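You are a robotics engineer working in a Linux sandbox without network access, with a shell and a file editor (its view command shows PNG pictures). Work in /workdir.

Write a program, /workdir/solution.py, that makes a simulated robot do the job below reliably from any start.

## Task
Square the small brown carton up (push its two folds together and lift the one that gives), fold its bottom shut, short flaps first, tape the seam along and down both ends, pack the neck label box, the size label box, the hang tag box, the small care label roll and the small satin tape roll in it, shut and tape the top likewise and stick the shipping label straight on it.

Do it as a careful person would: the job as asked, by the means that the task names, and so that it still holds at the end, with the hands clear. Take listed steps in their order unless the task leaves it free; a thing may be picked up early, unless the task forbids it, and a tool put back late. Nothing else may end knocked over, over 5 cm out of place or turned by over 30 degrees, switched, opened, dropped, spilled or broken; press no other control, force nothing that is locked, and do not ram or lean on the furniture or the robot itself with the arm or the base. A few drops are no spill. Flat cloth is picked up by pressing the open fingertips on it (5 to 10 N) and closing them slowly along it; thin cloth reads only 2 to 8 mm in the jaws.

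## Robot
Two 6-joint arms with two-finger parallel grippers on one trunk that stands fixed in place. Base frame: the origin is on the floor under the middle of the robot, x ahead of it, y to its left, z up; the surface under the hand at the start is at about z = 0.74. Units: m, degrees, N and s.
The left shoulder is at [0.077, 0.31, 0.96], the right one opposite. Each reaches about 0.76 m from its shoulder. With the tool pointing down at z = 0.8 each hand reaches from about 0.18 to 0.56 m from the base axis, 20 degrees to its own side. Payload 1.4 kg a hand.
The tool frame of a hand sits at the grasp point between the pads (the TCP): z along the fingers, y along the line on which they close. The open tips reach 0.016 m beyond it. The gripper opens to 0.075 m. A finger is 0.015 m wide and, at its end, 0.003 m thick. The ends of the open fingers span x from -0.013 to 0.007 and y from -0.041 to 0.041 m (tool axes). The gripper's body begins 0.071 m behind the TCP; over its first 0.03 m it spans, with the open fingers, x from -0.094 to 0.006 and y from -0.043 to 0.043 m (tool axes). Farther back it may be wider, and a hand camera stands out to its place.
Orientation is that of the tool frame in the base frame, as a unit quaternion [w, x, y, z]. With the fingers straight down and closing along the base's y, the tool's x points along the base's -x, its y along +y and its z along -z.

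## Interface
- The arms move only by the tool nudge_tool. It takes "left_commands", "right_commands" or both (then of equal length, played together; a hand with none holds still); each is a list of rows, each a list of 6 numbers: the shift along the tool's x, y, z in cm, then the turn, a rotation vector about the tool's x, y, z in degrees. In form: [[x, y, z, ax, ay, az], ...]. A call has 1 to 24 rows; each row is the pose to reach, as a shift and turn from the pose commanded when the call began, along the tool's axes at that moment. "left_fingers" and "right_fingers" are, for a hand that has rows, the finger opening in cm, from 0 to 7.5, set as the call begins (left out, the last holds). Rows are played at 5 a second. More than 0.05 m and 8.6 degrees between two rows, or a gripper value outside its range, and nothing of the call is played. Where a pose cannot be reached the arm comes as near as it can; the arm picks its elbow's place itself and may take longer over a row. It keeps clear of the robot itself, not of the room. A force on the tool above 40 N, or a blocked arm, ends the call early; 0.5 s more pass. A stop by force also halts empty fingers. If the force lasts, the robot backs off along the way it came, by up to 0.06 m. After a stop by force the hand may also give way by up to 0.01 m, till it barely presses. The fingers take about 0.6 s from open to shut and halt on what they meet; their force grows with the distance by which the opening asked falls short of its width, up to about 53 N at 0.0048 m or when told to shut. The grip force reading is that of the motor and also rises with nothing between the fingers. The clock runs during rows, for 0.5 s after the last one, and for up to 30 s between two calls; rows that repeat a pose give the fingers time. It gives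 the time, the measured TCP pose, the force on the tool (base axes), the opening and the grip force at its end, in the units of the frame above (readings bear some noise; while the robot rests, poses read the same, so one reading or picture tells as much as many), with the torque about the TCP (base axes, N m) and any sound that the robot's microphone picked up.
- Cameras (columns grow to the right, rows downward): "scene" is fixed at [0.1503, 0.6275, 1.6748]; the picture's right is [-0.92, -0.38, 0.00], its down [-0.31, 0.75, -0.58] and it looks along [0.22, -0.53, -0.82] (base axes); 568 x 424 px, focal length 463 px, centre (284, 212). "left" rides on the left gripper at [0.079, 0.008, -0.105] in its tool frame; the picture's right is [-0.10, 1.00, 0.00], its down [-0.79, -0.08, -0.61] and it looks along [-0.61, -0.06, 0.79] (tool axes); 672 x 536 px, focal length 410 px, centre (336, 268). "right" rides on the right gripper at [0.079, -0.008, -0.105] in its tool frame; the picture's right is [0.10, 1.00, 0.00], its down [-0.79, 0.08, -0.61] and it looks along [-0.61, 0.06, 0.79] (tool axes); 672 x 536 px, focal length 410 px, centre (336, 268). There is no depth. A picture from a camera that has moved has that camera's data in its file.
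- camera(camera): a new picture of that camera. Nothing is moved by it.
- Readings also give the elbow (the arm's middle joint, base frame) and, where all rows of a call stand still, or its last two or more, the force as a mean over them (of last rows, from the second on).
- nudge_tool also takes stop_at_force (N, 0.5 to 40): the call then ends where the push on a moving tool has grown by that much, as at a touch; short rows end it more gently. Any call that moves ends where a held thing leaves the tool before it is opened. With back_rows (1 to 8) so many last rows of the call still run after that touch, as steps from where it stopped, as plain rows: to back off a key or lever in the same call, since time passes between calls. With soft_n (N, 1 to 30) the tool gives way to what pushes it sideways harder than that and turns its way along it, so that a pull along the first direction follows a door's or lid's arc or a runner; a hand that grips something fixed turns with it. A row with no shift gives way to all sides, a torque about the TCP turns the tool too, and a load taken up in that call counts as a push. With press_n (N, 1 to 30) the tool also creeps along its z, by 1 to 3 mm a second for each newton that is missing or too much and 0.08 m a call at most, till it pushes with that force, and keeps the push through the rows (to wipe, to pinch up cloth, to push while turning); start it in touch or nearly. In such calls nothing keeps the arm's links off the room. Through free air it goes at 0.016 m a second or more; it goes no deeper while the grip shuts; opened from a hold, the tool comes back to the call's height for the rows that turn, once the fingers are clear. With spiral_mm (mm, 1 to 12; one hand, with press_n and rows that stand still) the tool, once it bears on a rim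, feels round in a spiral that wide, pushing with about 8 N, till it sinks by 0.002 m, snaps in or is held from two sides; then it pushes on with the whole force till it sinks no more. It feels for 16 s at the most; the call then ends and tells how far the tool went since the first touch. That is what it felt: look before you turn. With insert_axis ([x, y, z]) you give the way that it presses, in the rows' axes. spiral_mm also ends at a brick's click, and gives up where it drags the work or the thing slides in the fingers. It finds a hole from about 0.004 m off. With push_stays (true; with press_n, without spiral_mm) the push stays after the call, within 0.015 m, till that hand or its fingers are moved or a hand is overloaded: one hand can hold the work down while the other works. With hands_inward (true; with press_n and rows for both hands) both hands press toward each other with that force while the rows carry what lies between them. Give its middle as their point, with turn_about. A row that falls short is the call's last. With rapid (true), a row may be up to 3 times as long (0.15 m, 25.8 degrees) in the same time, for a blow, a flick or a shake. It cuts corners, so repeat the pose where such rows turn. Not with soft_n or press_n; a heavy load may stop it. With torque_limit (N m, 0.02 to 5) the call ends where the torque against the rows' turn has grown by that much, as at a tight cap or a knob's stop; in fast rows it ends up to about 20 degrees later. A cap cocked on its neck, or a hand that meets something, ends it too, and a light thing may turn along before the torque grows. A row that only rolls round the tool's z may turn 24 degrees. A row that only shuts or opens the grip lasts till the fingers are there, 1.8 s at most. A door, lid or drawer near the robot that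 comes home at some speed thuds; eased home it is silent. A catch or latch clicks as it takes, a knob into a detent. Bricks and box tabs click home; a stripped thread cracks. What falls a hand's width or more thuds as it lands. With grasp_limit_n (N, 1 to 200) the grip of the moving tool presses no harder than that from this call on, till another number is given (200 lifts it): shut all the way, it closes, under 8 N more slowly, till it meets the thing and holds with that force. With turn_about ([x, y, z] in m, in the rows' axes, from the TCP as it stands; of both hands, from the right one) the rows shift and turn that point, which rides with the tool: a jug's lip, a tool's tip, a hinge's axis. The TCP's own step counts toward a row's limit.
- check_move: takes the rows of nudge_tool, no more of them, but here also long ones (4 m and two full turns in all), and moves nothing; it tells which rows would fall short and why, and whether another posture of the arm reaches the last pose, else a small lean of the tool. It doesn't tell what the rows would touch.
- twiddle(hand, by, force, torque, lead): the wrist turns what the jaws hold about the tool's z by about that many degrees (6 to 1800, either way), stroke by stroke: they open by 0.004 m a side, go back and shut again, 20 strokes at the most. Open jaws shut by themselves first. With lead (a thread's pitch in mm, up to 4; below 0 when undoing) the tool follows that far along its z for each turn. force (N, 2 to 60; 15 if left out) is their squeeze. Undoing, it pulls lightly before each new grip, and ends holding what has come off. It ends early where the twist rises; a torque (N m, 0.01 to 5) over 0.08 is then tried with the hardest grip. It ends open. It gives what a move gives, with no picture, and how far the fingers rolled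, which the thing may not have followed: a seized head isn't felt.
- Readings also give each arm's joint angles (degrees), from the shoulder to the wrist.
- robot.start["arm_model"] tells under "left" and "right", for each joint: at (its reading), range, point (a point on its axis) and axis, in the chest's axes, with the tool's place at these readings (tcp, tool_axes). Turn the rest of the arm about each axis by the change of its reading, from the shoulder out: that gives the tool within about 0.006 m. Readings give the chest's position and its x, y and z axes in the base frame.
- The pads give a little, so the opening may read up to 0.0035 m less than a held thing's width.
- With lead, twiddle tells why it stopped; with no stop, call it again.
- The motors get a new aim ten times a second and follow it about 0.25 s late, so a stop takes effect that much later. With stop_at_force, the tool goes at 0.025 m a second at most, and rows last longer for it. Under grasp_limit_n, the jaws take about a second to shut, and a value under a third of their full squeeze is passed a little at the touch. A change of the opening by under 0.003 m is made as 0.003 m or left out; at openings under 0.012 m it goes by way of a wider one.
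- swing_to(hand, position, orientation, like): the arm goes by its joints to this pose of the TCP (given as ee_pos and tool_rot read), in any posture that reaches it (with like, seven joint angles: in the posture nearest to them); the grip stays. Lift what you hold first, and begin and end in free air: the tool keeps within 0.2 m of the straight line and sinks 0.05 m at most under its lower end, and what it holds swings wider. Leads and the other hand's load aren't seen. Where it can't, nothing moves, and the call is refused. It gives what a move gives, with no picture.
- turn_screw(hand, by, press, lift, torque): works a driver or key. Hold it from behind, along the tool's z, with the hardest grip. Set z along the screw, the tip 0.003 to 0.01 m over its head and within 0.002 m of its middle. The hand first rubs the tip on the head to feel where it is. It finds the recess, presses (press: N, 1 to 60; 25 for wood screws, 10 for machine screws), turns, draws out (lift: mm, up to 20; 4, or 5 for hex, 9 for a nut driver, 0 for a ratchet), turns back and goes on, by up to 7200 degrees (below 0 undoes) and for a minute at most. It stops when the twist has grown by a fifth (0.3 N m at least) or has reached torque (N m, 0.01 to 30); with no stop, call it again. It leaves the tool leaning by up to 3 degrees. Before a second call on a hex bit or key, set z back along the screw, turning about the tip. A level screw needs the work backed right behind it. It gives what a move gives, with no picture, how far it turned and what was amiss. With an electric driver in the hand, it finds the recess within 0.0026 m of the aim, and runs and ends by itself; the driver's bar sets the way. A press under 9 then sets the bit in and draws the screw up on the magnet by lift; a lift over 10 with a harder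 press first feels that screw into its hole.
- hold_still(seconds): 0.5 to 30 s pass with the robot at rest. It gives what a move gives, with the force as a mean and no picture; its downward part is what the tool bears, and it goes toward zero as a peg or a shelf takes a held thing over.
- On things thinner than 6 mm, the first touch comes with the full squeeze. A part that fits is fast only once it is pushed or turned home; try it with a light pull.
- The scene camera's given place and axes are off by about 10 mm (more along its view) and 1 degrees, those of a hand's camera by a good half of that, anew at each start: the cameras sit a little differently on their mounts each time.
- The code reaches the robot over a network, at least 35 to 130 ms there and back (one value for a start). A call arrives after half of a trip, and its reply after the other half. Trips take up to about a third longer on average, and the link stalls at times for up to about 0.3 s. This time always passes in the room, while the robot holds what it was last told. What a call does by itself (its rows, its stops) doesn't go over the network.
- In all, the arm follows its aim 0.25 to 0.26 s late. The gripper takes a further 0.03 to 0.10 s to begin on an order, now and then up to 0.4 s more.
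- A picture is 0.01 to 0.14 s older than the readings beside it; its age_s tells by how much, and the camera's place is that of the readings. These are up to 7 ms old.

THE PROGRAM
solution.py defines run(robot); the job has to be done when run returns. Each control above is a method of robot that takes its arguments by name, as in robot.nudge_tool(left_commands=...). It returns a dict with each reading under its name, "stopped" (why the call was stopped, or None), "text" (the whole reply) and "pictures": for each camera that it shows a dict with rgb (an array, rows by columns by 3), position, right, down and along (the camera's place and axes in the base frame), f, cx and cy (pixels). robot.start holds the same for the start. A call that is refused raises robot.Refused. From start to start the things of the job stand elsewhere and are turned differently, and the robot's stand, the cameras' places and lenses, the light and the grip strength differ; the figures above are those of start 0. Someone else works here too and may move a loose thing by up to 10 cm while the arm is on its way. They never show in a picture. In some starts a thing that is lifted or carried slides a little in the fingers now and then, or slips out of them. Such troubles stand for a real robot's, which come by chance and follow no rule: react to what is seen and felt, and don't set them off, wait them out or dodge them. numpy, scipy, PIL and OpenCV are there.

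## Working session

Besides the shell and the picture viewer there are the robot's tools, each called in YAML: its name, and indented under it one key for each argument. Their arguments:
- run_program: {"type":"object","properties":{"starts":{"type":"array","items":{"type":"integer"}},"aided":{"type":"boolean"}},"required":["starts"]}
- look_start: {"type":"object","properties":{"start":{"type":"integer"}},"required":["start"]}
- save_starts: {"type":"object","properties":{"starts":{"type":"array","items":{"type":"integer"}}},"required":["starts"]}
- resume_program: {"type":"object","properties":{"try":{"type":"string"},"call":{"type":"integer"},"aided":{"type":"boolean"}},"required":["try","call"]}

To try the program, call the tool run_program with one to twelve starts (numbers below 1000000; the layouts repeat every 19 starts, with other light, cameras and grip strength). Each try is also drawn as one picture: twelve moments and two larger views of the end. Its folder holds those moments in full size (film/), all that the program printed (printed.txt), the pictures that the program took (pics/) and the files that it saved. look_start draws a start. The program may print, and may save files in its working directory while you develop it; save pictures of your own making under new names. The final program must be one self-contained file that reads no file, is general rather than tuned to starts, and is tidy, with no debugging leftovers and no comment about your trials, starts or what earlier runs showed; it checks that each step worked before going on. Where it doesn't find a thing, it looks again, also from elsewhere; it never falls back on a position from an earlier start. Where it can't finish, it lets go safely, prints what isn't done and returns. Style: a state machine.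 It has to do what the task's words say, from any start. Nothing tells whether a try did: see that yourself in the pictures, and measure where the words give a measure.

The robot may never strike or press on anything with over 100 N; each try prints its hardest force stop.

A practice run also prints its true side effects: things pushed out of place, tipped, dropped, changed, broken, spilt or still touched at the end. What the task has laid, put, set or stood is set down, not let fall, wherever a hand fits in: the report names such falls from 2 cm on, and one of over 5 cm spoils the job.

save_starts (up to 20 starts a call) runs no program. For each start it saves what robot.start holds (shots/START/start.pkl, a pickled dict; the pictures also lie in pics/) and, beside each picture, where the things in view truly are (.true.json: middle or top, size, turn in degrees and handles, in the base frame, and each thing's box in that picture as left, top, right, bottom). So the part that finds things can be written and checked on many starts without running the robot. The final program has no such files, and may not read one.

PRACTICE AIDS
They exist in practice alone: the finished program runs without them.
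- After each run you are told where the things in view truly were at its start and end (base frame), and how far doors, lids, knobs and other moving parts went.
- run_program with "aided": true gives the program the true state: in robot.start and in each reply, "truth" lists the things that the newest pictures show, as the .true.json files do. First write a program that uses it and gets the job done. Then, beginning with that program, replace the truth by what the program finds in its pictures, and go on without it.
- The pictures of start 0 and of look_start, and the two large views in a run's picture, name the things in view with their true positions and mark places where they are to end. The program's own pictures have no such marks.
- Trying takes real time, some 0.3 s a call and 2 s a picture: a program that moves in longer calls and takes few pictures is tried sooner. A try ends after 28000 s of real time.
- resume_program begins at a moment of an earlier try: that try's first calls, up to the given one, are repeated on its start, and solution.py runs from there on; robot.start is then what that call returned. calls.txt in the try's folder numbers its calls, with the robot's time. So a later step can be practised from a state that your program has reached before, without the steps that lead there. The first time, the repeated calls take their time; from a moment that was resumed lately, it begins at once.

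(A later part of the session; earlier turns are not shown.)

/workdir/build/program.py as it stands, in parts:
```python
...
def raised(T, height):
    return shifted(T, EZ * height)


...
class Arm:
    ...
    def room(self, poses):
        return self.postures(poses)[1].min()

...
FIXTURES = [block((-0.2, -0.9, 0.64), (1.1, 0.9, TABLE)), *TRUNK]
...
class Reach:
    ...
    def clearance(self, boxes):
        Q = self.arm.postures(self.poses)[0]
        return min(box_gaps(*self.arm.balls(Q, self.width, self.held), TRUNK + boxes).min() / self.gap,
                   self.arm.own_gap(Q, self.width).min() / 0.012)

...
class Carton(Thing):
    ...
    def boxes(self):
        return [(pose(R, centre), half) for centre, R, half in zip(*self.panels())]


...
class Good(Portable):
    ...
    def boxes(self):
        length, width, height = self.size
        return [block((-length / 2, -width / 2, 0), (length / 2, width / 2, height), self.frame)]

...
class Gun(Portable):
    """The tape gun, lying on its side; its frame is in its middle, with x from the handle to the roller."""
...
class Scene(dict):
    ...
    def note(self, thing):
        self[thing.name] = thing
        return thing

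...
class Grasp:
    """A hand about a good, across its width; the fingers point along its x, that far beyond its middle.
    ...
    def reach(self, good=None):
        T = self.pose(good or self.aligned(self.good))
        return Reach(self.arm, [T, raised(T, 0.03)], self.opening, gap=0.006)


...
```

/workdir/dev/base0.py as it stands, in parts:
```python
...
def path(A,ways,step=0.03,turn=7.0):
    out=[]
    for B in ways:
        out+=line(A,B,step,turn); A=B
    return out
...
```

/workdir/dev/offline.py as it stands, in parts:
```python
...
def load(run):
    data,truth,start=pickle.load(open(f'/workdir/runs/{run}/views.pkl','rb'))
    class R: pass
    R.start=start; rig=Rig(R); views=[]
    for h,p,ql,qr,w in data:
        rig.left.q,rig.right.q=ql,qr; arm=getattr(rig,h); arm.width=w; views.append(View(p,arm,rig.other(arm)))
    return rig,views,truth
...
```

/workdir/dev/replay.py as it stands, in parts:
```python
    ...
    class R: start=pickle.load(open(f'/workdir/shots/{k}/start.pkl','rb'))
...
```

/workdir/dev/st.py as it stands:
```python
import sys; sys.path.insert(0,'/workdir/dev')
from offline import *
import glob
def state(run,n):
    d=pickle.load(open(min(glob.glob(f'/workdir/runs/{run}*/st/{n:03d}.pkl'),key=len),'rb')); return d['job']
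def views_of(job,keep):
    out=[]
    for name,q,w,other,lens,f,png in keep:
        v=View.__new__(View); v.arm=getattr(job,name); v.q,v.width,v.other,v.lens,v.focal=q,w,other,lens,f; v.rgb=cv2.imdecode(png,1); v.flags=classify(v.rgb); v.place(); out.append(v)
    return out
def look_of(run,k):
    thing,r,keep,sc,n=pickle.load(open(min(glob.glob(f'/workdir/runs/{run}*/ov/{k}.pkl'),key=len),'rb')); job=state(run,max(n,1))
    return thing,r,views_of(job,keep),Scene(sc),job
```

View /workdir/tmp/m.png

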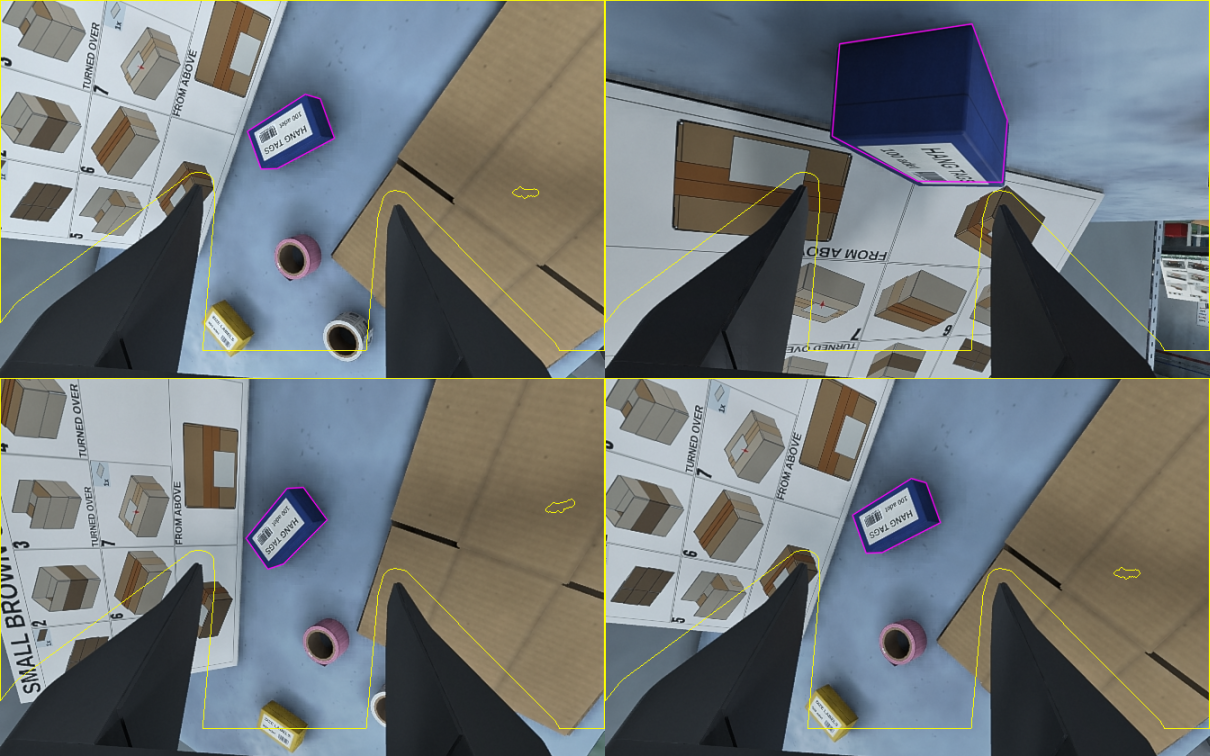

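```bash
cd /workdir; cat > tmp/h141c.py <<'EOF'
import sys; sys.path.insert(0,'/workdir/dev')
from replay import *
job=pickle.load(open('tmp/job_102_start141.pkl','rb')); sc=job.scene; good=sc['hang tag box']; sc.note(Gun(.578,-.509,8))
for up in (0,.004):
 for pitch in (52,54,56):
  out=[]
  for skew in (-15,-25,-30):
    for off in (-.0335,-.037):
        G=Grasp(job.right,good,pitch,off,skew); R=G.reach(); R.poses=[raised(T,up) for T in R.poses]
        out.append('%.0f/%.0f'%(job.right.room(R.poses),6*R.clearance(sc.boxes(good)+FIXTURES[:1])))
  print(up,pitch,out)
EOF
python tmp/h141c.py; python - <<'EOF'
import glob,os,json
fs=sorted(glob.glob('/workdir/runs/102_start138/pics/*.png'),key=lambda f:int(os.path.basename(f).split('_')[0]))
for f in fs:
    j=json.load(open(f[:-3]+'json')) if os.path.exists(f[:-3]+'json') else {}
    n=int(os.path.basename(f).split('_')[0])
    if 380<n<640 and j.get('position',[0,0,9])[2]<.97: print(os.path.basename(f),j['position'],j['along'])
EOF
```

```text
0 52 ['-3/8', '1/8', '7/8', '10/8', '9/8', '12/8']
0 54 ['5/2', '8/2', '13/2', '15/2', '15/2', '17/2']
0 56 ['11/-3', '13/-3', '17/-3', '19/-3', '19/-3', '21/-3']
0.004 52 ['-3/12', '1/12', '7/12', '10/12', '9/12', '12/12']
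0.004 54 ['5/6', '8/6', '13/6', '15/6', '15/6', '17/6']
0.004 56 ['11/1', '13/1', '17/1', '19/1', '19/1', '21/1']
381_left.png [0.3857, 0.3292, 0.9402] [0.5059, -0.0164, -0.8625]
396_left.png [0.5819, 0.1451, 0.8128] [0.5467, -0.8342, -0.071]
406_left.png [0.4057, 0.2404, 0.8189] [0.9716, -0.2158, -0.0968]
410_left.png [0.5148, 0.1302, 0.9154] [0.0998, 0.6196, -0.7785]
424_left.png [0.4436, 0.2324, 0.9113] [0.6396, -0.1723, -0.7492]
433_left.png [0.4478, 0.2333, 0.9222] [0.6485, -0.1672, -0.7426]
437_left.png [0.5166, 0.1293, 0.9141] [0.0969, 0.6207, -0.778]
451_left.png [0.4446, 0.2298, 0.9125] [0.6392, -0.1745, -0.7489]
460_left.png [0.4468, 0.2329, 0.9238] [0.6481, -0.168, -0.7429]
464_left.png [0.5168, 0.1297, 0.9135] [0.095, 0.6241, -0.7755]
478_left.png [0.443, 0.2294, 0.9116] [0.6407, -0.1727, -0.7482]
487_left.png [0.4478, 0.2331, 0.9225] [0.6467, -0.1665, -0.7444]
491_left.png [0.5173, 0.1303, 0.9158] [0.0941, 0.6211, -0.7781]
508_left.png [0.5016, 0.3312, 0.8765] [0.8337, 0.0067, -0.5522]
517_left.png [0.4365, 0.3235, 0.8878] [0.8373, 0.0031, -0.5468]
521_left.png [0.5494, 0.3901, 0.9268] [-0.1208, -0.4936, -0.8613]
591_right.png [0.507, -0.5684, 0.9339] [-0.353, -0.4768, -0.805]
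595_right.png [0.5066, -0.5695, 0.873] [-0.3537, -0.4646, -0.8118]
599_right.png [0.519, -0.226, 0.9435] [0.5025, 0.5989, 0.6235]
601_right.png [0.5193, -0.2264, 0.9437] [0.4983, 0.6027, 0.6233]
```

View /workdir/runs/102_start138/film.png

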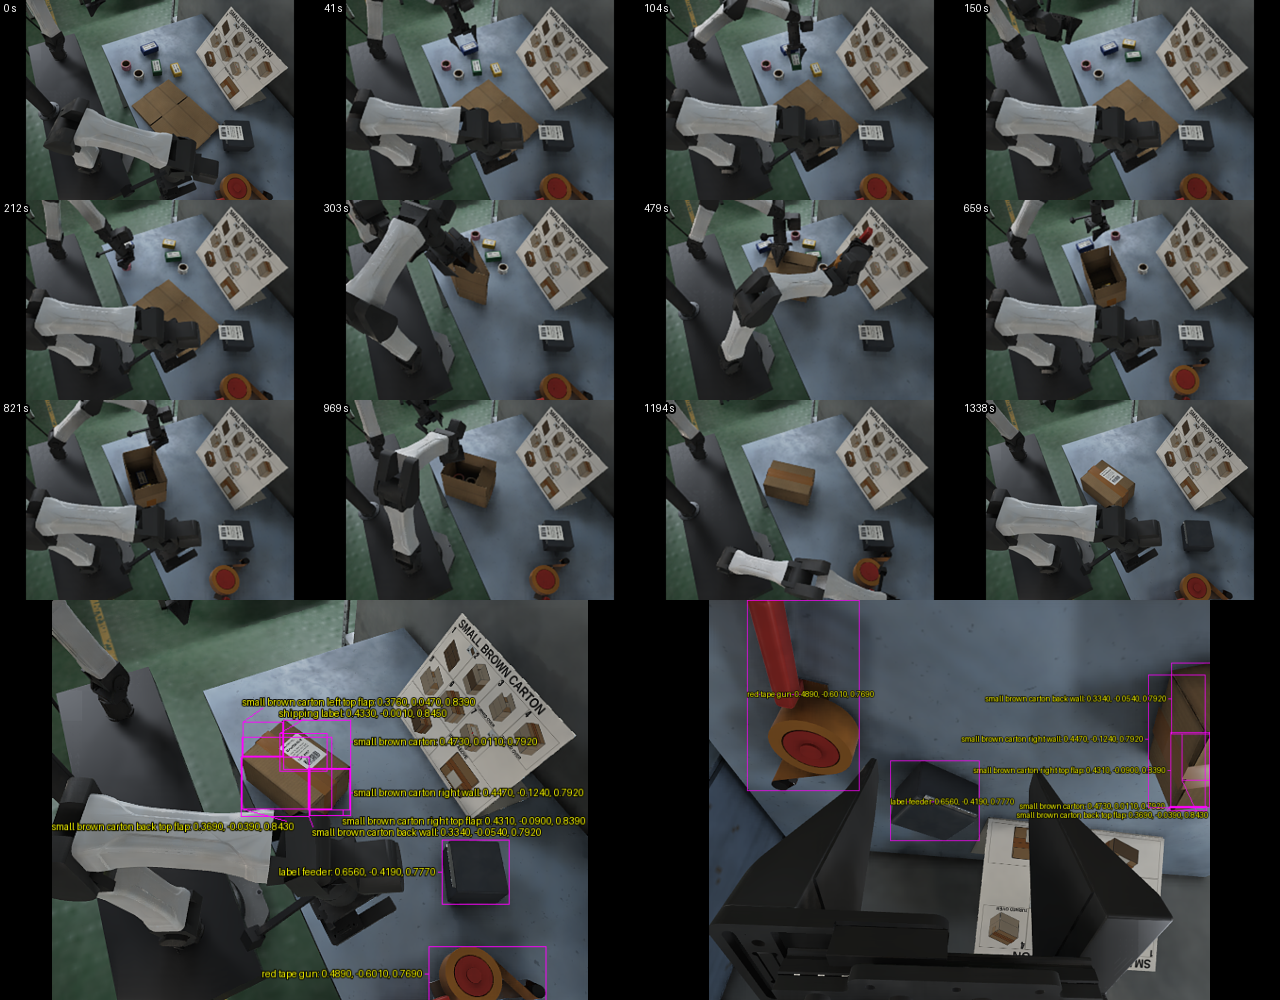

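```bash
cd /workdir; cat tmp/maps.txt | tail -60; ls tmp/sv | wc -l; grep -n "def find_table" -A75 src/h_eyes.py
```

```text
102_start136 [ 0.57 -0.08  0.  ]
102_start137 [ 0.5   0.01 -1.5 ]
102_start138 [ 0.63 -0.2  -1.5 ]
102_start139 [  0.74  -0.36 -12.  ]
102_start140 [ 0.57 -0.07  1.5 ]
102_start141 [ 0.68 -0.13  0.  ]
102_start142 [0.56 0.02 0.  ]
102_start143 [ 0.54 -0.09 -1.5 ]
102_start144 [ 0.53 -0.19 -1.5 ]
102_start145 [ 0.52 -0.02  0.  ]
102_start146 [ 0.63 -0.04  0.  ]
102_start147 [ 0.63 -0.03  0.  ]
100_start124 [ 0.54 -0.09 -1.5 ]
100_start125 [ 0.53 -0.19 -1.5 ]
100_start126 [ 0.52 -0.03  0.  ]
100_start127 [ 0.63 -0.03  0.  ]
100_start128 [ 0.63 -0.03  0.  ]
100_start129 [0.57 0.02 0.  ]
100_start130 [ 0.63 -0.09 -1.5 ]
100_start131 [ 0.53 -0.13  0.  ]
100_start132 [ 0.49 -0.04 -1.5 ]
100_start133 [ 0.62 -0.18  0.  ]
100_start134 [  0.31  -0.36 -45.  ]
100_start135 [ 0.62 -0.03  0.  ]
098_start112 [ 0.53 -0.13  0.  ]
098_start113 [ 0.48 -0.03  0.  ]
098_start114 [ 0.62 -0.18  0.  ]
098_start115 [  0.33  -0.35 -45.  ]
098_start116 [ 0.62 -0.03  0.  ]
098_start117 [ 0.57 -0.08  0.  ]
098_start118 [0.49 0.02 1.5 ]
098_start119 [ 0.63 -0.2  -1.5 ]
098_start120 [ 0.5   0.02 -1.5 ]
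098_start121 [ 0.56 -0.07  0.  ]
098_start122 [ 0.68 -0.13  0.  ]
098_start123 [0.56 0.02 0.  ]
093_start100 [ 0.63 -0.2  -1.5 ]
37
46:def find_table(views):
47-    """Fits the table top to the places that show its colour and to those that show the floor round it."""
48-    cells = np.stack(np.meshgrid(np.arange(-40, 120), np.arange(-100, 100), 0, indexing='ij'), -1)[:, :, 0] / 100
49-    top, floor = (sum(lookup(view.has(colour), view.pixels(cells + TABLE * EZ)).astype(int) for view in views)
50-                  for colour in (Colour.TABLE, Colour.FLOOR))
51-    top, floor = np.float32(top > 3 * floor), np.float32(floor > top)
52-    offsets = np.moveaxis(np.mgrid[-80:81, -80:81], 0, -1) / 100
53-
54-    def fitted(yaw):
55-        depth = Table(0, 0, yaw).margin(offsets)
56-        inside, rim = np.float32(depth > 0), np.float32(np.abs(depth) < 0.04)
57-        score = (cv2.filter2D(top, -1, inside * (0.1 + 0.3 * rim), borderType=cv2.BORDER_CONSTANT)
58-                 + cv2.filter2D(floor, -1, rim * (1 - inside) - inside, borderType=cv2.BORDER_CONSTANT))
59-        return score.max(), Table(*cells.reshape(-1, 3)[score.argmax(), :2], yaw)
60-
61-    score, table = max(map(fitted, np.arange(-60, 61, 1.5)), key=lambda result: result[0])
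62-    if score < 500:
63-        raise Setback('the table was not seen')
64-    return table
65-
66-
67-def patch(x, y):
68-    return lattice([block((x - 0.15, y - 0.15, TABLE), (x + 0.15, y + 0.15, TABLE))], 0.075)
69-
70-
71-def nearest(arms, spot):
72-    return min(arms, key=lambda arm: math.dist(arm.root[:2], spot))
73-
74-
75-class Eyes:
76-    """Takes the hand cameras to where they see things, and keeps the scene up to date."""
77-
78-    def __init__(self, rig, scene):
79-        self.rig, self.scene = rig, scene
80-
81-    def shoot(self, subjects, boxes, distances=(0.42, 0.56), elevations=(50, 88), earlier=(), side=EZ):
82-        """A picture by each arm of the points given for it, rather from one side and not as the earlier ones."""
83-        goals = {}
84-        for arm, points in subjects.items():
85-            other = self.rig.other(arm)
86-            Q, cameras, shown = viewpoints(arm, points, distances, elevations, boxes,
87-                                           Body(other, goals[other], OPEN) if other in goals else at_rest(other))
88-            novelty = np.min([np.linalg.norm(cameras[:, :3, 3] - view.camera[:3, 3], axis=1) for view in earlier]
89-                             + [np.full(len(Q), 0.15)], axis=0)
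90-            merit = 4 * shown + 8 * novelty - cameras[:, :3, 2] @ side - np.abs(Q - arm.aim).max(1) / 150
91-            if len(Q):
92-                goals[arm] = Q[np.argmax(merit)]
93-        if goals:
94-            self.rig.travel(goals, boxes, grip=OPEN, rest=1)
95-        return [self.rig.photograph(arm) for arm in goals]
96-
97-    def survey(self):
98-        """Calibrates the arms against the flat carton and finds every thing."""
99-        self.scene.clear()
100-        views = [view for spots in SURVEY
101-                 for view in self.shoot({arm: patch(*spot) for arm, spot in zip(self.rig.arms, spots)}, UNSEEN)]
102-        blank = self.rough_blank(views)
103-        for arm in self.rig.arms:
104-            views += self.walk_round(arm, blank)
105-        self.scene.note(calibrate(self.rig.arms, views, blank))
106-        self.scene.note(find_table(views))
107-        board, quality = find(Board(0, 0, 0), views, {}, self.scene.values())
108-        if quality > HINT:
109-            self.scene.note(board)
110-        plainest_first = sorted(GOODS, key=lambda good: isinstance(good, PrintedRoll))
111-        for thing in (Gun(0.45, -0.5, 0), Label(0.6, -0.3, 0), *plainest_first):
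112-            self.seek([thing], views, self.rig.arms, UNSEEN)
113-        label = self.scene['shipping label']
114-        self.scene.note(label.placed(self.scene.note(self.feeder_under(label, views)).place))
115-
116-    @staticmethod
117-    def feeder_under(label, views):
118-        """The feeder is at that end of the label where the pictures show least else than its dark colour."""
119-        def doubt(feeder):
120-            pixels = [view.flags[view.cover(feeder.solids()) & ~view.cover(label.solids(), 3) & view.clear]
121-                      for view in views]
```

```bash
cd /workdir; cat src/j_layout.py
```

```text
# --------------------------------------------------------------------------------- where each step takes place

SHIFTS = sorted(itertools.product(np.arange(-0.08, 0.061, 0.02), np.arange(-0.08, 0.161, 0.02), (0, -8, 8, 16)))
GOODS_TOP = TABLE + 0.048


def gap(points, boxes):
    return box_gaps(points[None], 0.0, boxes).min()


def low(points):
    return KDTree(np.vstack([points[points[:, 2] < GOODS_TOP, :2], (9, 9)]))


class Layout:
    """Chooses a station for each step, within reach and clear of what must stay."""

    def __init__(self, rig, scene):
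        self.arms = self.left, self.right = rig.arms
        self.scene, self.table = scene, rig.table
        gun = scene['tape gun']
        self.fixed = scene.boxes(scene['carton'], gun, *GOODS)
        self.parked = self.parking(gun)
        self.before, after = self.fixed + gun.boxes(), self.fixed + self.parked.boxes()
        self.stood = self.station(Carton(0.39, 0.02, -3, 'inverted', HANGING), self.shaping, self.before)
        self.blank = self.station(Carton(0.42, 0.01, -3), self.erecting, self.before)
        self.bottom = self.station(Carton(0.41, -0.02, 43, 'inverted', 90), self.closing, after, self.pinnable)
        self.spit = self.station(Carton(0.39, 0.01, 0, 'inverted', 90), self.turning, after)
        self.top = self.station(Carton(0.41, -0.02, 43, 'upright', 90), self.closing, after, self.pinnable)
        cartons = passing(sheared(self.stood), self.bottom) + passing(self.bottom, self.spit)
        points = [lattice(carton.boxes()) for carton in cartons]
        for cartons, reaches in (self.erecting(self.blank), self.shaping(self.stood), self.closing(self.bottom),
                                 self.turning(self.spit)):
            points += [lattice(carton.boxes()) for carton in cartons] + [reach.points() for reach in reaches]
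        self.needed = np.vstack(points)

    def merit(self, cartons, reaches, boxes):
        points = lattice([box for carton in cartons for box in carton.boxes()], 0.04)
        value = min(1.0, gap(points, TRUNK + boxes) / 0.02,
                    1 + self.table.margin(np.array([carton.over(0, 0, 0) for carton in cartons])).min() / 0.04 - 3)
        return min([value] + [reach.ease(boxes) for reach in reaches])

    def station(self, nominal, script, boxes, proviso=lambda carton: 1.0):
        def merit(carton):
            value = self.merit(*script(carton), boxes)
            return min(value, proviso(carton)) if value > 0 else value - 1

        def cost(carton):
            return 4 * math.dist(carton.place[:2], nominal.place[:2]) + abs(carton.yaw - nominal.yaw) / 60

        return easiest([nominal.placed(nominal.place + shift) for shift in SHIFTS], merit, cost)[0]

    def workable(self, carton):
        """Whether the carton can be shut and taped where it stands."""
        return self.merit(*self.closing(carton), self.fixed + self.parked.boxes()) > 0 and self.pinnable(carton) > 0.4

    def pinnable(self, carton):
        return self.anchor(carton)[1] / 0.75

    def erecting(self, blank):
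        walls = (2, 30, 70, OVERBEND)
        reaches = [Reach(self.left, [fence_pose(blank, wall) for wall in walls]),
                   Reach(self.right, [arc_pose(blank, wall) for wall in walls], GAUGE, gap=0.025),
                   Reach(self.right, sum(self.righting(replace(blank, wall=SPRUNG)), []), 0.06)]
        hanging = passing(self.stood.placed(blank.place), self.stood, 0.04, 12)
        return [replace(blank, wall=wall) for wall in walls] + hanging, reaches

    def righting(self, tube):
        ways = {slant: righting_poses(tube, self.stood, slant) for slant in range(20, 46, 5)}
        return ways[easiest(ways, lambda slant: Reach(self.right, sum(ways[slant], []), 0.06).ease([]),
                            lambda slant: abs(slant - 30) / 60)[0]]

    def shaping(self, stood):
        standing = [stood, replace(stood, yaw=stood.yaw - 5, wall=90.0), sheared(stood)]
        return standing, [Reach(arm, [pinch_pose(arm, each, 0.01) for each in standing], 0.04) for arm in self.arms]

    def closing(self, carton):
        reaches = [Reach(arm, [pinch_pose(arm, carton, 0.01)], 0.04) for arm in self.arms]
        for arm, folds in ((self.right, (RIGHT_FOLD, LEFT_FOLD)), (self.left, (FAR_FOLD, NEAR_FOLD))):
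            reaches += [Reach(arm, [fold.pose(carton, angle) for angle in (0, 20, 45, 95)])
                        for fold in folds]
        way = [*TAPE_START[:2], TAPE_RISE[3], *TAPE_FALL[[0, 2]], TAPE_CUT[-1]]
        reaches += [Reach(self.right, [BRIDGE.pose(carton, 100), pin_pose(carton)]),
                    Reach(self.right, [taping_pose(carton, *row[:3]) for row in way], HANDLE, GUN_BALLS)]
        return [carton], reaches + self.caging(carton)

    def caging(self, carton):
        return [Reach(arm, [cage_pose(arm, carton), cage_pose(arm, carton, 0.015, 0.04)], 0.05) for arm in self.arms]

    def turning(self, carton):
        upright = replace(carton, stance='upright')
        stages = ((SPIT_GRIP, 0, 0.02), (SPIT_CLEAR, 0), (SPIT_CLEAR, 80), (SPIT_CLEAR, SPIT_ROLL),
                  (SPIT_DOWN, SPIT_ROLL), (SPIT_DOWN, SPIT_ROLL, 0.025))
        reaches = [Reach(arm, [spit_pose(arm, carton, *stage) for stage in stages]) for arm in self.arms]
        reaches += [Reach(arm, [pinch_pose(arm, upright, 0.01)], 0.04) for arm in self.arms]
        berths = [(good, BERTHS[good.name]) for good in GOODS]
        reaches.append(Reach(self.left, [Grasp(self.left, good, berth.pitch, berth.offset).pose(
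            berth.holding(good, upright)) for good, berth in berths], 0.06))
        return [carton, upright], reaches + self.caging(carton)

    def labelling(self, carton):
        """Where the shut carton is to stand and how the label is held, so that it can be both peeled and laid."""
        label, feeder = self.scene['shipping label'], self.scene['label feeder']
        boxes = self.scene.boxes(carton, label, feeder)

        @functools.lru_cache(None)
        def peeling(hold):
            way = hold.peeling(label)
            return min(Reach(self.right, way, 0.03, gap=0.012).ease(boxes + carton.boxes()),
                       Reach(self.right, way, 0.03, gap=0.002).clearance(feeder.boxes()))

        @functools.lru_cache(None)
        def standing(place):
            reaches = [Reach(self.left, [dab_pose(place, along) for along in (-0.04, 0.06)])]
            if place is not carton:
                reaches += self.caging(carton) + self.caging(place)
            return self.merit([place, *passing(carton, place, 0.03, 12)], reaches, boxes + feeder.boxes())

        def merit(option):
            place, hold = option
            if peeling(hold) < 0:
                return peeling(hold) - 9
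            laying = Reach(self.right, hold.laying(place), 0.015, gap=0.01)
            return min(peeling(hold), standing(place), laying.ease(boxes + feeder.boxes() + place.boxes()))

        def cost(option):
            place, hold = option
            return (0.3 * (place is not carton) + abs(place.yaw - carton.yaw) / 300 + abs(hold.slant + 20) / 300
                    + math.dist(place.place[:2], carton.place[:2]) + (hold.peel + hold.lay - 46) / 200)

        holds = [LabelHold(*values) for values in itertools.product(range(-60, 46, 15), (1, -1), (18, 30), (28, 38))]
        places = itertools.product((0.41, 0.37), (-0.02, 0.04), (25, 10, -5, -20))
        return easiest(itertools.product([carton, *map(carton.placed, places)], holds), merit, cost)[0]

    def parking(self, gun):
        """Where the gun waits, turned so that the wrist can take it the way round that taping needs."""
        shape = apply(inverse(gun.frame), lattice(gun.boxes()))

        def merit(place):
            grips = [place.frame @ grip for grip in (TURNING_GRIP, TAPING_GRIP)]
            value = min(Reach(self.right, grips + [raised(T, 0.05) for T in grips], 0.05).ease(self.fixed),
                        self.table.margin(place.centre) / 0.06,
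                        1.5 + self.table.margin(apply(place.frame, shape)).min() / 0.06)
            way = [T @ inverse(TURNING_GRIP) for T in line(gun.frame @ TURNING_GRIP, grips[0], 0.03, 15)]
            return min(value, gap(np.vstack([apply(T, shape) for T in way]), self.fixed) / 0.025)

        def cost(place):
            inward = apply(place.frame, shape)[:, 1].max() + 0.35
            return math.dist(place.place[:2], gun.place[:2]) + 4 * max(0, inward) + abs(place.yaw - gun.yaw) / 500

        spots = itertools.product(np.arange(-0.1, 0.53, 0.025), np.arange(-0.7, -0.39, 0.025))
        places = [Gun(x, y, gun.yaw + wrap(self.right.bearing(vec(x, y)) + turn - gun.yaw))
                  for x, y in spots for turn in (76, 90, -76)]
        return easiest(places, merit, cost)[0]

    def shunting(self, gun, goal):
        """A grip on the gun and the place to take it to: the goal, or else the nearest to it that will do."""
        boxes, shape = self.scene.boxes(gun), apply(inverse(gun.frame), lattice(gun.boxes()))

        def remoteness(place):
            return math.dist(place.at(-0.04, 0, 0), goal.at(-0.04, 0, 0)) + abs(wrap(place.yaw - goal.yaw)) / 500

        def reached(poses, boxes):
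            return Reach(self.right, poses, 0.06, gap=0.008).ease(boxes) > 0.3

        def clear(frames):
            gaps = [gap(apply(T, shape), boxes) for T in frames]
            margins = [self.table.margin(apply(T, Gun.ROLL)) for T in frames]
            return min(gaps) > min(0.008, gaps[0] - 0.003) and min(margins) > min(0.04, margins[0] - 0.003)

        def moved(turn, way, far):
            middle = gun.centre + rot_z(way) @ EX * far
            return gun.placed((*(middle - rot_z(gun.yaw + turn) @ Gun.ROLL)[:2], gun.yaw + turn))

        moves = itertools.product((0, 25, -25, 55, -55), range(0, 360, 30), (0.04, 0.1))
        places = [moved(*move) for move in (*moves, *((turn, 0, 0) for turn in (25, -25, 55, -55, 90, -90)))]
        places = [place for place in places if remoteness(place) < remoteness(gun) - 0.015]
        grips = [grip for grip in GUN_GRIPS if reached(gun.frame @ grip, boxes + gun.boxes()[1:])][:20]
        for place, grip in itertools.product([goal, *sorted(places, key=remoteness)], grips):
            way = line(gun.frame @ grip, place.frame @ grip, 0.03, 15)
            if reached(way + [raised(way[-1], 0.05)], boxes) and clear([gun.frame, *(way @ inverse(grip))]):
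                return grip, place
        raise Setback('the tape gun is out of reach')

    def tipping(self, thing):
        """An arm and its way to tip over a thing that stands on edge, and how that will then lie."""
        def merit(option):
            arm, side, *hand = option
            ease, flat = Reach(arm, tipping_poses(thing, side, *hand), OPEN, gap=0.008).ease(boxes), thing.toppled(side)
            room = min(gap(lattice(flat.boxes()), boxes) / 0.02, self.table.margin(flat.place) / 0.06)
            return ease - 0.4 * np.clip(1 - room, 0, 2) if ease > 0 else -9

        boxes, sides = self.scene.boxes(thing), (1, -1) if isinstance(thing, Good) else (1,)
        options = itertools.product(self.arms, sides, (0, 180), (10, 25, -5, 40, -20, 55))
        (arm, side, *hand), value = easiest(options, merit, lambda option: abs(option[3] - 10) / 300)
        if value < -8:
            raise Setback(f'the {thing.name} has fallen out of reach')
        return arm, tipping_poses(thing, side, *hand), thing.toppled(side)

    def route(self, blank):
        """The places through which the flat carton is dragged to its station."""
        end = self.blank
        vias = (blank, replace(blank, yaw=end.yaw), replace(end, yaw=blank.yaw), replace(blank, y=end.y))
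        routes = [passing(blank, via, turn=3) + passing(via, end, turn=3) for via in vias]
        return min(routes, key=lambda route: len(route) / 2000 + sum(
            max(0, 0.015 - gap(lattice(carton.boxes(), 0.04), self.before)) for carton in route))

    def keep_out(self, blank):
        """The points near the table that the carton and the hands pass before the packing."""
        points = np.vstack([self.needed, *(lattice(carton.boxes()) for carton in (blank, *self.route(blank)))])
        return low(points)

    def dragging(self, arm, route):
        options = [(k / 50 + abs(turn) / 200, drag_poses(arm, route, spot, turn))
                   for k, spot in enumerate(DRAG_SPOTS[arm.name]) for turn in (0, -45, 45)]
        return easiest(options, lambda option: Reach(arm, option[1]).ease(self.before),
                       lambda option: option[0])[0][1]

    def anchor(self, carton):
        """The way of pinning the carton that leaves most room for the gun and its arm, and its merit."""
        motion = rolling(self.right, carton, [*TAPE_FALL, *TAPE_CUT[1:]], 0.02)
        gun = Body(self.right, motion.rows, HANDLE, GUN_BALLS, motion.push)

        def merit(T):
            ease = Reach(self.left, [T]).ease(FIXTURES + self.fixed)
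            if ease < 0:
                return ease - 1
            hand = Body(self.left, self.left.postures(T)[0], 0.0, pushes=[np.r_[ANCHOR_PUSH, ZERO]])
            return min(ease, hand.gap_to(gun).min() / 0.02)

        return easiest(anchor_poses(carton), merit)


def grasps(arm, good, boxes, pitches=(10, 25, -5, 40, 52, -20), offsets=(0.0,), skews=(0.0,)):
    """The ways in which an arm can take a good as it stands, the plainest first."""
    bearing = arm.bearing(good.place)
    along = bearing + wrap(good.yaw - bearing, 180)
    yaws = [bearing + turn for turn in (0, -30, 30, -60, 60, -90, 90)] if good.round else [along, along + 180]
    for skew, offset, yaw, pitch in itertools.product(skews, offsets, yaws, pitches):
        grasp = Grasp(arm, replace(good, yaw=yaw), pitch, offset, skew)
        if grasp.reach().ease(boxes) > 0.6:
            yield grasp


class Stowage:
    """Keeps the goods that wait to be packed out of the way, and where the left hand can fetch them."""
    DIRECT, HANDY, AWKWARD, STRANDED = range(4)

    def __init__(self, layout, waiting, carton, keep_out=None):
        self.arms, self.scene, self.table = layout.arms, layout.scene, layout.table
        self.waiting, self.carton = [self.scene[name] for name in waiting], carton
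        self.keep_out = keep_out or low(lattice(carton.boxes()))

    def later(self, good):
        """What is on the table when it is this good's turn."""
        packed = self.waiting[:[other.name for other in self.waiting].index(good.name) + 1]
        return self.scene.boxes(self.carton, *packed) + self.carton.boxes()

    def fetching(self, good, boxes):
        """How easily the good is then fetched, and the grasp."""
        berth, (left, right) = BERTHS[good.name], self.arms
        for grade, ways in enumerate((grasps(left, good, boxes, [berth.pitch], [berth.offset]),
                                      grasps(left, good, boxes), grasps(right, good, boxes))):
            for grasp in ways:
                return grade, grasp
        return self.STRANDED, None

    def in_the_way(self, good, margin=0.012):
        return self.keep_out.query(lattice(good.boxes())[:, :2])[0].min() < margin

    def misplaced(self):
        return [good for good in self.waiting
                if self.in_the_way(good) or self.fetching(good, self.later(good))[0] == self.STRANDED]

    def takings(self, good):
        """Some ways to take a good now, with either hand."""
        boxes, end = self.scene.boxes(good), good.size[0] / 2 - 0.014
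        odd = {} if good.round else {'offsets': (0.0, -end, end), 'skews': (0, -15, 15, -25, 25)}
        ways = [grasp for arm in self.arms for grasp in itertools.islice(grasps(arm, good, boxes, **odd), 6)]
        return sorted(ways, key=lambda grasp: abs(grasp.skew) / 10 + bool(grasp.offset))

    def places(self, good):
        """Free places on the table for a good, turned in various ways."""
        left, points = self.arms[0], lattice(TRUNK[:1] + self.scene.boxes(good, self.table))
        taken = KDTree(points[points[:, 2] < TABLE + 0.2, :2])
        spots = np.array(list(itertools.product(np.arange(0.2, 0.74, 0.02), np.arange(-0.4, 0.6, 0.02))))
        spots = spots[(self.table.margin(spots) > 0.03) & (taken.query(spots)[0] > 0.045)]
        for spot, turn in itertools.product(spots, (0,) if good.round else (0, -30, 30, -60, 60)):
            place = good.placed((*spot, left.bearing(spot) + turn))
            outline = place.solids()[0] if good.round else lattice(place.boxes(), 0.05)
            fresh = math.dist(spot, good.place[:2]) > 0.02 or abs(wrap(place.yaw - good.yaw, 180)) > 20
            if fresh and taken.query(outline[:, :2])[0].min() > 0.026 and self.table.margin(outline).min() > 0.01:
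                yield place

    def relocation(self, good):
        """A grasp and a better place for a good, or None."""
        def badness(place):
            if self.in_the_way(place, 0.012 if place is good else 0.02):
                return 9
            hindering = any(lane.query(lattice(place.boxes())[:, :2])[0].min() < 0.015 for lane in lanes)
            return (0, 1, 2, 8)[self.fetching(place, later)[0]] + 1.5 * hindering

        def carrying(place):
            for grasp, turn in itertools.product(takings, (0, -40, 40) if good.round else (0, 180)):
                bearing = grasp.arm.bearing(place.place)
                there = replace(place, yaw=bearing + turn + (0 if good.round else wrap(place.yaw - bearing, 180)))
                if grasp.reach(there).ease(now) > 0.8:
                    return grasp, there
            return None

        def merit(place):
            value = badness(place)
            return 1.0 - value if value < present and carrying(place) else -99.0

        def cost(place):
            return math.dist(place.place[:2], good.place[:2]) + 2 * max(0, 0.08 - self.table.margin(place.place))

        earlier = itertools.takewhile(lambda other: other.name != good.name, self.waiting)
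        fetchings = [self.fetching(other, self.later(other))[1] for other in earlier if not self.in_the_way(other)]
        lanes = [low(grasp.reach().points()) for grasp in fetchings if grasp]
        now, later, takings = self.scene.boxes(good), self.later(good), self.takings(good)
        present, places = badness(good), list(self.places(good))
        place, value = easiest(places, merit, cost) if takings and places else (None, -99)
        return carrying(place) if value > -90 else None
```

```bash
cd /workdir; python -c "
import pickle
t=pickle.load(open('tmp/tables.pkl','rb'))
for k in sorted(t): print(k,t[k])
"; cat tmp/tb.py; cat tmp/maps.py; pgrep -af python; grep -n "class Table" -A32 src/e_models.py; grep -n "TABLE\b.*=\|FLOOR" src/f_vision.py; sed -n 1,110p src/f_vision.py
```

```text
0 (np.float64(0.62), np.float64(-0.18), np.float64(0.0))
1 (np.float64(0.32), np.float64(-0.36), np.float64(-45.0))
2 (np.float64(0.62), np.float64(-0.03), np.float64(0.0))
3 (np.float64(0.57), np.float64(-0.08), np.float64(0.0))
4 (np.float64(0.5), np.float64(0.01), np.float64(-1.5))
5 (np.float64(0.63), np.float64(-0.2), np.float64(-1.5))
6 (np.float64(0.5), np.float64(0.01), np.float64(-1.5))
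7 (np.float64(0.57), np.float64(-0.08), np.float64(1.5))
8 (np.float64(0.68), np.float64(-0.13), np.float64(0.0))
9 (np.float64(0.56), np.float64(0.02), np.float64(0.0))
10 (np.float64(0.53), np.float64(-0.08), np.float64(0.0))
11 (np.float64(0.52), np.float64(-0.18), np.float64(0.0))
12 (np.float64(0.52), np.float64(-0.03), np.float64(0.0))
13 (np.float64(0.63), np.float64(-0.03), np.float64(0.0))
14 (np.float64(0.63), np.float64(-0.03), np.float64(0.0))
15 (np.float64(0.57), np.float64(0.03), np.float64(0.0))
16 (np.float64(0.63), np.float64(-0.08), np.float64(0.0))
17 (np.float64(0.53), np.float64(-0.13), np.float64(0.0))
18 (np.float64(0.48), np.float64(-0.03), np.float64(0.0))
import sys; sys.path.insert(0,'/workdir/dev')
from replay import *
job,views=rebuilt(sys.argv[1])
cells = np.stack(np.meshgrid(np.arange(-40, 120), np.arange(-100, 100), 0, indexing='ij'), -1)[:, :, 0] / 100
top, floor = (sum(lookup(view.has(colour), view.pixels(cells + TABLE * EZ)).astype(int) for view in views) for colour in (Colour.TABLE, Colour.FLOOR))
top, floor = np.float32(top > 3 * floor), np.float32(floor > top)
im=np.dstack([floor*0,floor*160,top*255]).astype(np.uint8)
m=job.scene['table'].margin(cells); im[np.abs(m)<.006]=(255,0,0)
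T=pickle.load(open('/workdir/tmp/tables.pkl','rb'))[int(sys.argv[1].split('start')[1])%19]; im[np.abs(Table(*T).margin(cells))<.006]=(255,255,0)
im=cv2.resize(im[::-1,::-1],(672,420),interpolation=cv2.INTER_NEAREST)
sheet([im]+[x for v in views[:4] for x in (v.rgb,classes(v))],3,.7)
import sys; sys.path.insert(0,'/workdir/dev')
from replay import *
import io,contextlib
P.Layout=None
os.makedirs('tmp/sv',exist_ok=True)
runs=[os.path.basename(d) for r in ('102','100','098','093') for d in sorted(glob.glob(f'runs/{r}_start1??'))]
for run in runs:
    try:
        k=run.split('start')[1]
        class R: start=pickle.load(open(f'/workdir/shots/{k}/start.pkl','rb'))
        job=Job(R); job.rig.robot=None; views=[]
        for f in files_of(run):
            v=view_of(job.rig,f)
            if views and views[-1].arm is v.arm and np.abs(v.q-views[-1].q).max()<1.5: views.pop()
            if len(views)==22: break
            views.append(v)
        c=calibrate(job.arms,views,Eyes.rough_blank(views[:6]))
        pickle.dump((c,[(v.arm.name,v.name,v.camera,v.focal,np.packbits(v.clear)) for v in views]),open(f'tmp/sv/{run}.pkl','wb')); print(run,np.round(find_table(views).place,2),flush=True)
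    except Exception as e: print(run,'ERR',e,flush=True)
306:class Table(Thing):
307-    """The table top, with x toward its back. Its boxes are the walls and furniture that may stand round it."""
308-    name, colour = 'table', Colour.TABLE
309-
310-    def boxes(self):
311-        return [block(low, high, self.frame) for low, high in (
312-            ((0.38, -0.9, -0.1), (0.7, 0.9, 1)), ((-0.06, -0.9, -0.1), (0.38, -0.61, 1)),
313-            ((-0.06, 0.61, -0.1), (0.38, 0.9, 1)))]
314-
315-    def solids(self):
316-        return []
317-
318-    def margin(self, points):
319-        """How far inside the table's edge each point lies."""
320-        local = (points[..., :2] - (self.x, self.y)) @ rot_z(self.yaw)[:2, :2]
321-        return (vec(0.35, 0.6) - np.abs(local)).min(-1)
322-
323-
324-class Scene(dict):
325-    """The things on the table by name, as they were last seen or left."""
326-
327-    def note(self, thing):
328-        self[thing.name] = thing
329-        return thing
330-
331-    def others(self, *things):
332-        return [other for other in self.values() if all(other.name != thing.name for thing in things)]
333-
334-    def boxes(self, *without):
335-        return [box for other in self.others(*without) for box in other.boxes()]
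21:    masks = {Colour.FLOOR: (leafy > 0.11) & (warm > leafy - 0.3) & (warm < 0.45),
32:    masks[Colour.GREEN] = joined(masks[Colour.GREEN], masks[Colour.FLOOR])
33:    masks[Colour.FLOOR] &= ~masks[Colour.GREEN]


# ------------------------------------------------------------------------------------------------ pictures

COLUMNS, ROWS, BODY_ROW = 672, 536, 390
FINGER = np.array([(x, y, z) for z, back, thick in ((17, -3, 3), (-20, -37, 12), (-50, -90, 28), (-66, -96, 28))
                   for x in (back, 6) for y in (0, thick)]) / 1000


def classify(rgb):
    """Colour flags for each pixel, from its tint and brightness against those of the blue table."""
    red, green, blue = np.log(cv2.GaussianBlur(rgb, (0, 0), 1.0).astype(np.float32) + 8).transpose(2, 0, 1)
    warm, leafy, light = red - blue + 0.3, green - (red + blue) / 2, (red + green + blue) / 3 - 4.9
    table = (np.abs(warm + 0.09) < 0.21) & (np.abs(leafy) < 0.1) & (light > -0.5)
    pale = warm + light / 4
    if table.mean() > 0.04:
        pale -= np.median(pale[table])
        warm, leafy, light = (a - np.clip(np.median(a[table]), -most, most)
                              for a, most in ((warm, 0.05), (leafy, 0.03), (light, 0.3)))
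    grey, yellow = np.abs(leafy) < 0.08, (warm > 0.7) & (leafy > 0.3 * warm - 0.13)
    masks = {Colour.FLOOR: (leafy > 0.11) & (warm > leafy - 0.3) & (warm < 0.45),
             Colour.TABLE: grey & (warm > -0.28) & (warm < 0.19) & (light > -0.62),
             Colour.CARD: (warm > 0.44) & (warm < 0.92) & (leafy > -0.08) & (leafy < 0.16),
             Colour.TAPE: (warm >= 0.92) & (leafy > -0.2) & ~yellow,
             Colour.RED: (warm > 0.8) & (leafy <= -0.2),
             Colour.PINK: (warm > 0.15) & (warm <= 0.8) & (leafy < -0.14),
             Colour.GREEN: (leafy > 0.3) & (warm < leafy - 0.3),
             Colour.YELLOW: yellow & (leafy > 0.16),
             Colour.BLUE: (warm < -0.36) & (leafy < -0.04),
             Colour.WHITE: grey & (pale > 0.17) & (warm <= 0.44) & (light > -0.2),
             Colour.DARK: grey & (warm > -0.2) & (warm <= 0.44) & (light <= -0.62)}
    masks[Colour.GREEN] = joined(masks[Colour.GREEN], masks[Colour.FLOOR])
    masks[Colour.FLOOR] &= ~masks[Colour.GREEN]
    return sum(mask * np.uint16(colour) for colour, mask in masks.items())


def joined(sure, doubtful):
    """A mask with the doubtful pixels, such as those of a sheen, that form one patch with a good deal of it."""
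    labels = cv2.connectedComponents((sure | doubtful).astype(np.uint8))[1]
    counts = np.bincount(labels.ravel())
    return sure | (np.bincount(labels.ravel(), sure.ravel()) > 0.25 * counts)[labels]


def disc(radius):
    return cv2.getStructuringElement(cv2.MORPH_ELLIPSE, (2 * radius + 1,) * 2)


def camera_pose(picture):
    return pose(axes(vec(*picture['along']), vec(*picture['right'])), picture['position'])


def project(camera, focal, points):
    """Pixels of points; the camera may be a stack of poses."""
    local = (points - camera[..., None, :3, 3]) @ camera[..., :3, :3]
    return local[..., :2] / np.maximum(local[..., 2:], 0.02) * focal + (COLUMNS / 2, ROWS / 2)


def silhouette(outlines, scale=1.0):
    """The mask that the hulls of some sets of pixels cover."""
    mask = np.zeros((round(ROWS * scale), round(COLUMNS * scale)), np.uint8)
    for pixels in outlines:
        points = np.clip((pixels + 0.5) * scale - 0.5, -4000, 4000) * 16
        cv2.fillConvexPoly(mask, cv2.convexHull(points.astype(np.int32)), 1, shift=4)
    return mask


def lookup(image, pixels):
    """The image at the given pixels, and zero outside it."""
    columns, rows = np.rint(pixels[..., 0]).astype(int), np.rint(pixels[..., 1]).astype(int)
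    inside = (columns >= 0) & (columns < COLUMNS) & (rows >= 0) & (rows < ROWS)
    return image[rows * inside, columns * inside] * inside


def hand_mask(arm, width):
    """The pixels that the hand's own fingers and body may cover."""
    fingers = [project(arm.lens @ arm.mount, arm.focal, (FINGER + EY * width / 2) * (1, side, 1)) for side in (1, -1)]
    mask = cv2.dilate(silhouette(fingers), disc(10 if arm.calibrated else 22))
    mask[BODY_ROW:] = 1
    return mask


class View:
    """A picture from a hand camera, with the postures of both arms when it was taken."""

    def __init__(self, picture, arm, other):
        self.arm, self.q, self.width = arm, arm.q, arm.width
        self.other = other.balls(other.q)
        self.rgb, self.focal = np.ascontiguousarray(picture['rgb']), picture['f']
        self.lens = inverse(arm.nominal(arm.q)) @ camera_pose(picture)
        self.flags = classify(self.rgb)
        self.place()

    def place(self):
        """Sets the camera's pose by the arm's calibration, and which pixels are clear of both arms."""
        self.camera = self.arm.tool(self.q) @ self.lens @ self.arm.mount
        centres, radii = self.other[0][0], self.other[1]
        ahead = unit(centres - self.camera[:3, 3]) @ self.camera[:3, 2] > 0.45
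        balls = centres[ahead, None] + (radii[ahead, None, None] + 0.01) * SPHERE
        self.clear = (hand_mask(self.arm, self.width) | silhouette(self.pixels(balls))) == 0

    def pixels(self, points):
        return project(self.camera, self.focal, points)

    def ground(self, pixels, height):
        """Where the rays through pixels meet a level plane."""
        pixels = np.asarray(pixels, float)
        rays = np.concatenate([(pixels - (COLUMNS / 2, ROWS / 2)) / self.focal, np.ones_like(pixels[..., :1])], -1)
        rays = rays @ self.camera[:3, :3].T
        return self.camera[:3, 3] + rays * (height - self.camera[2, 3]) / np.minimum(rays[..., 2:], -0.05)
```

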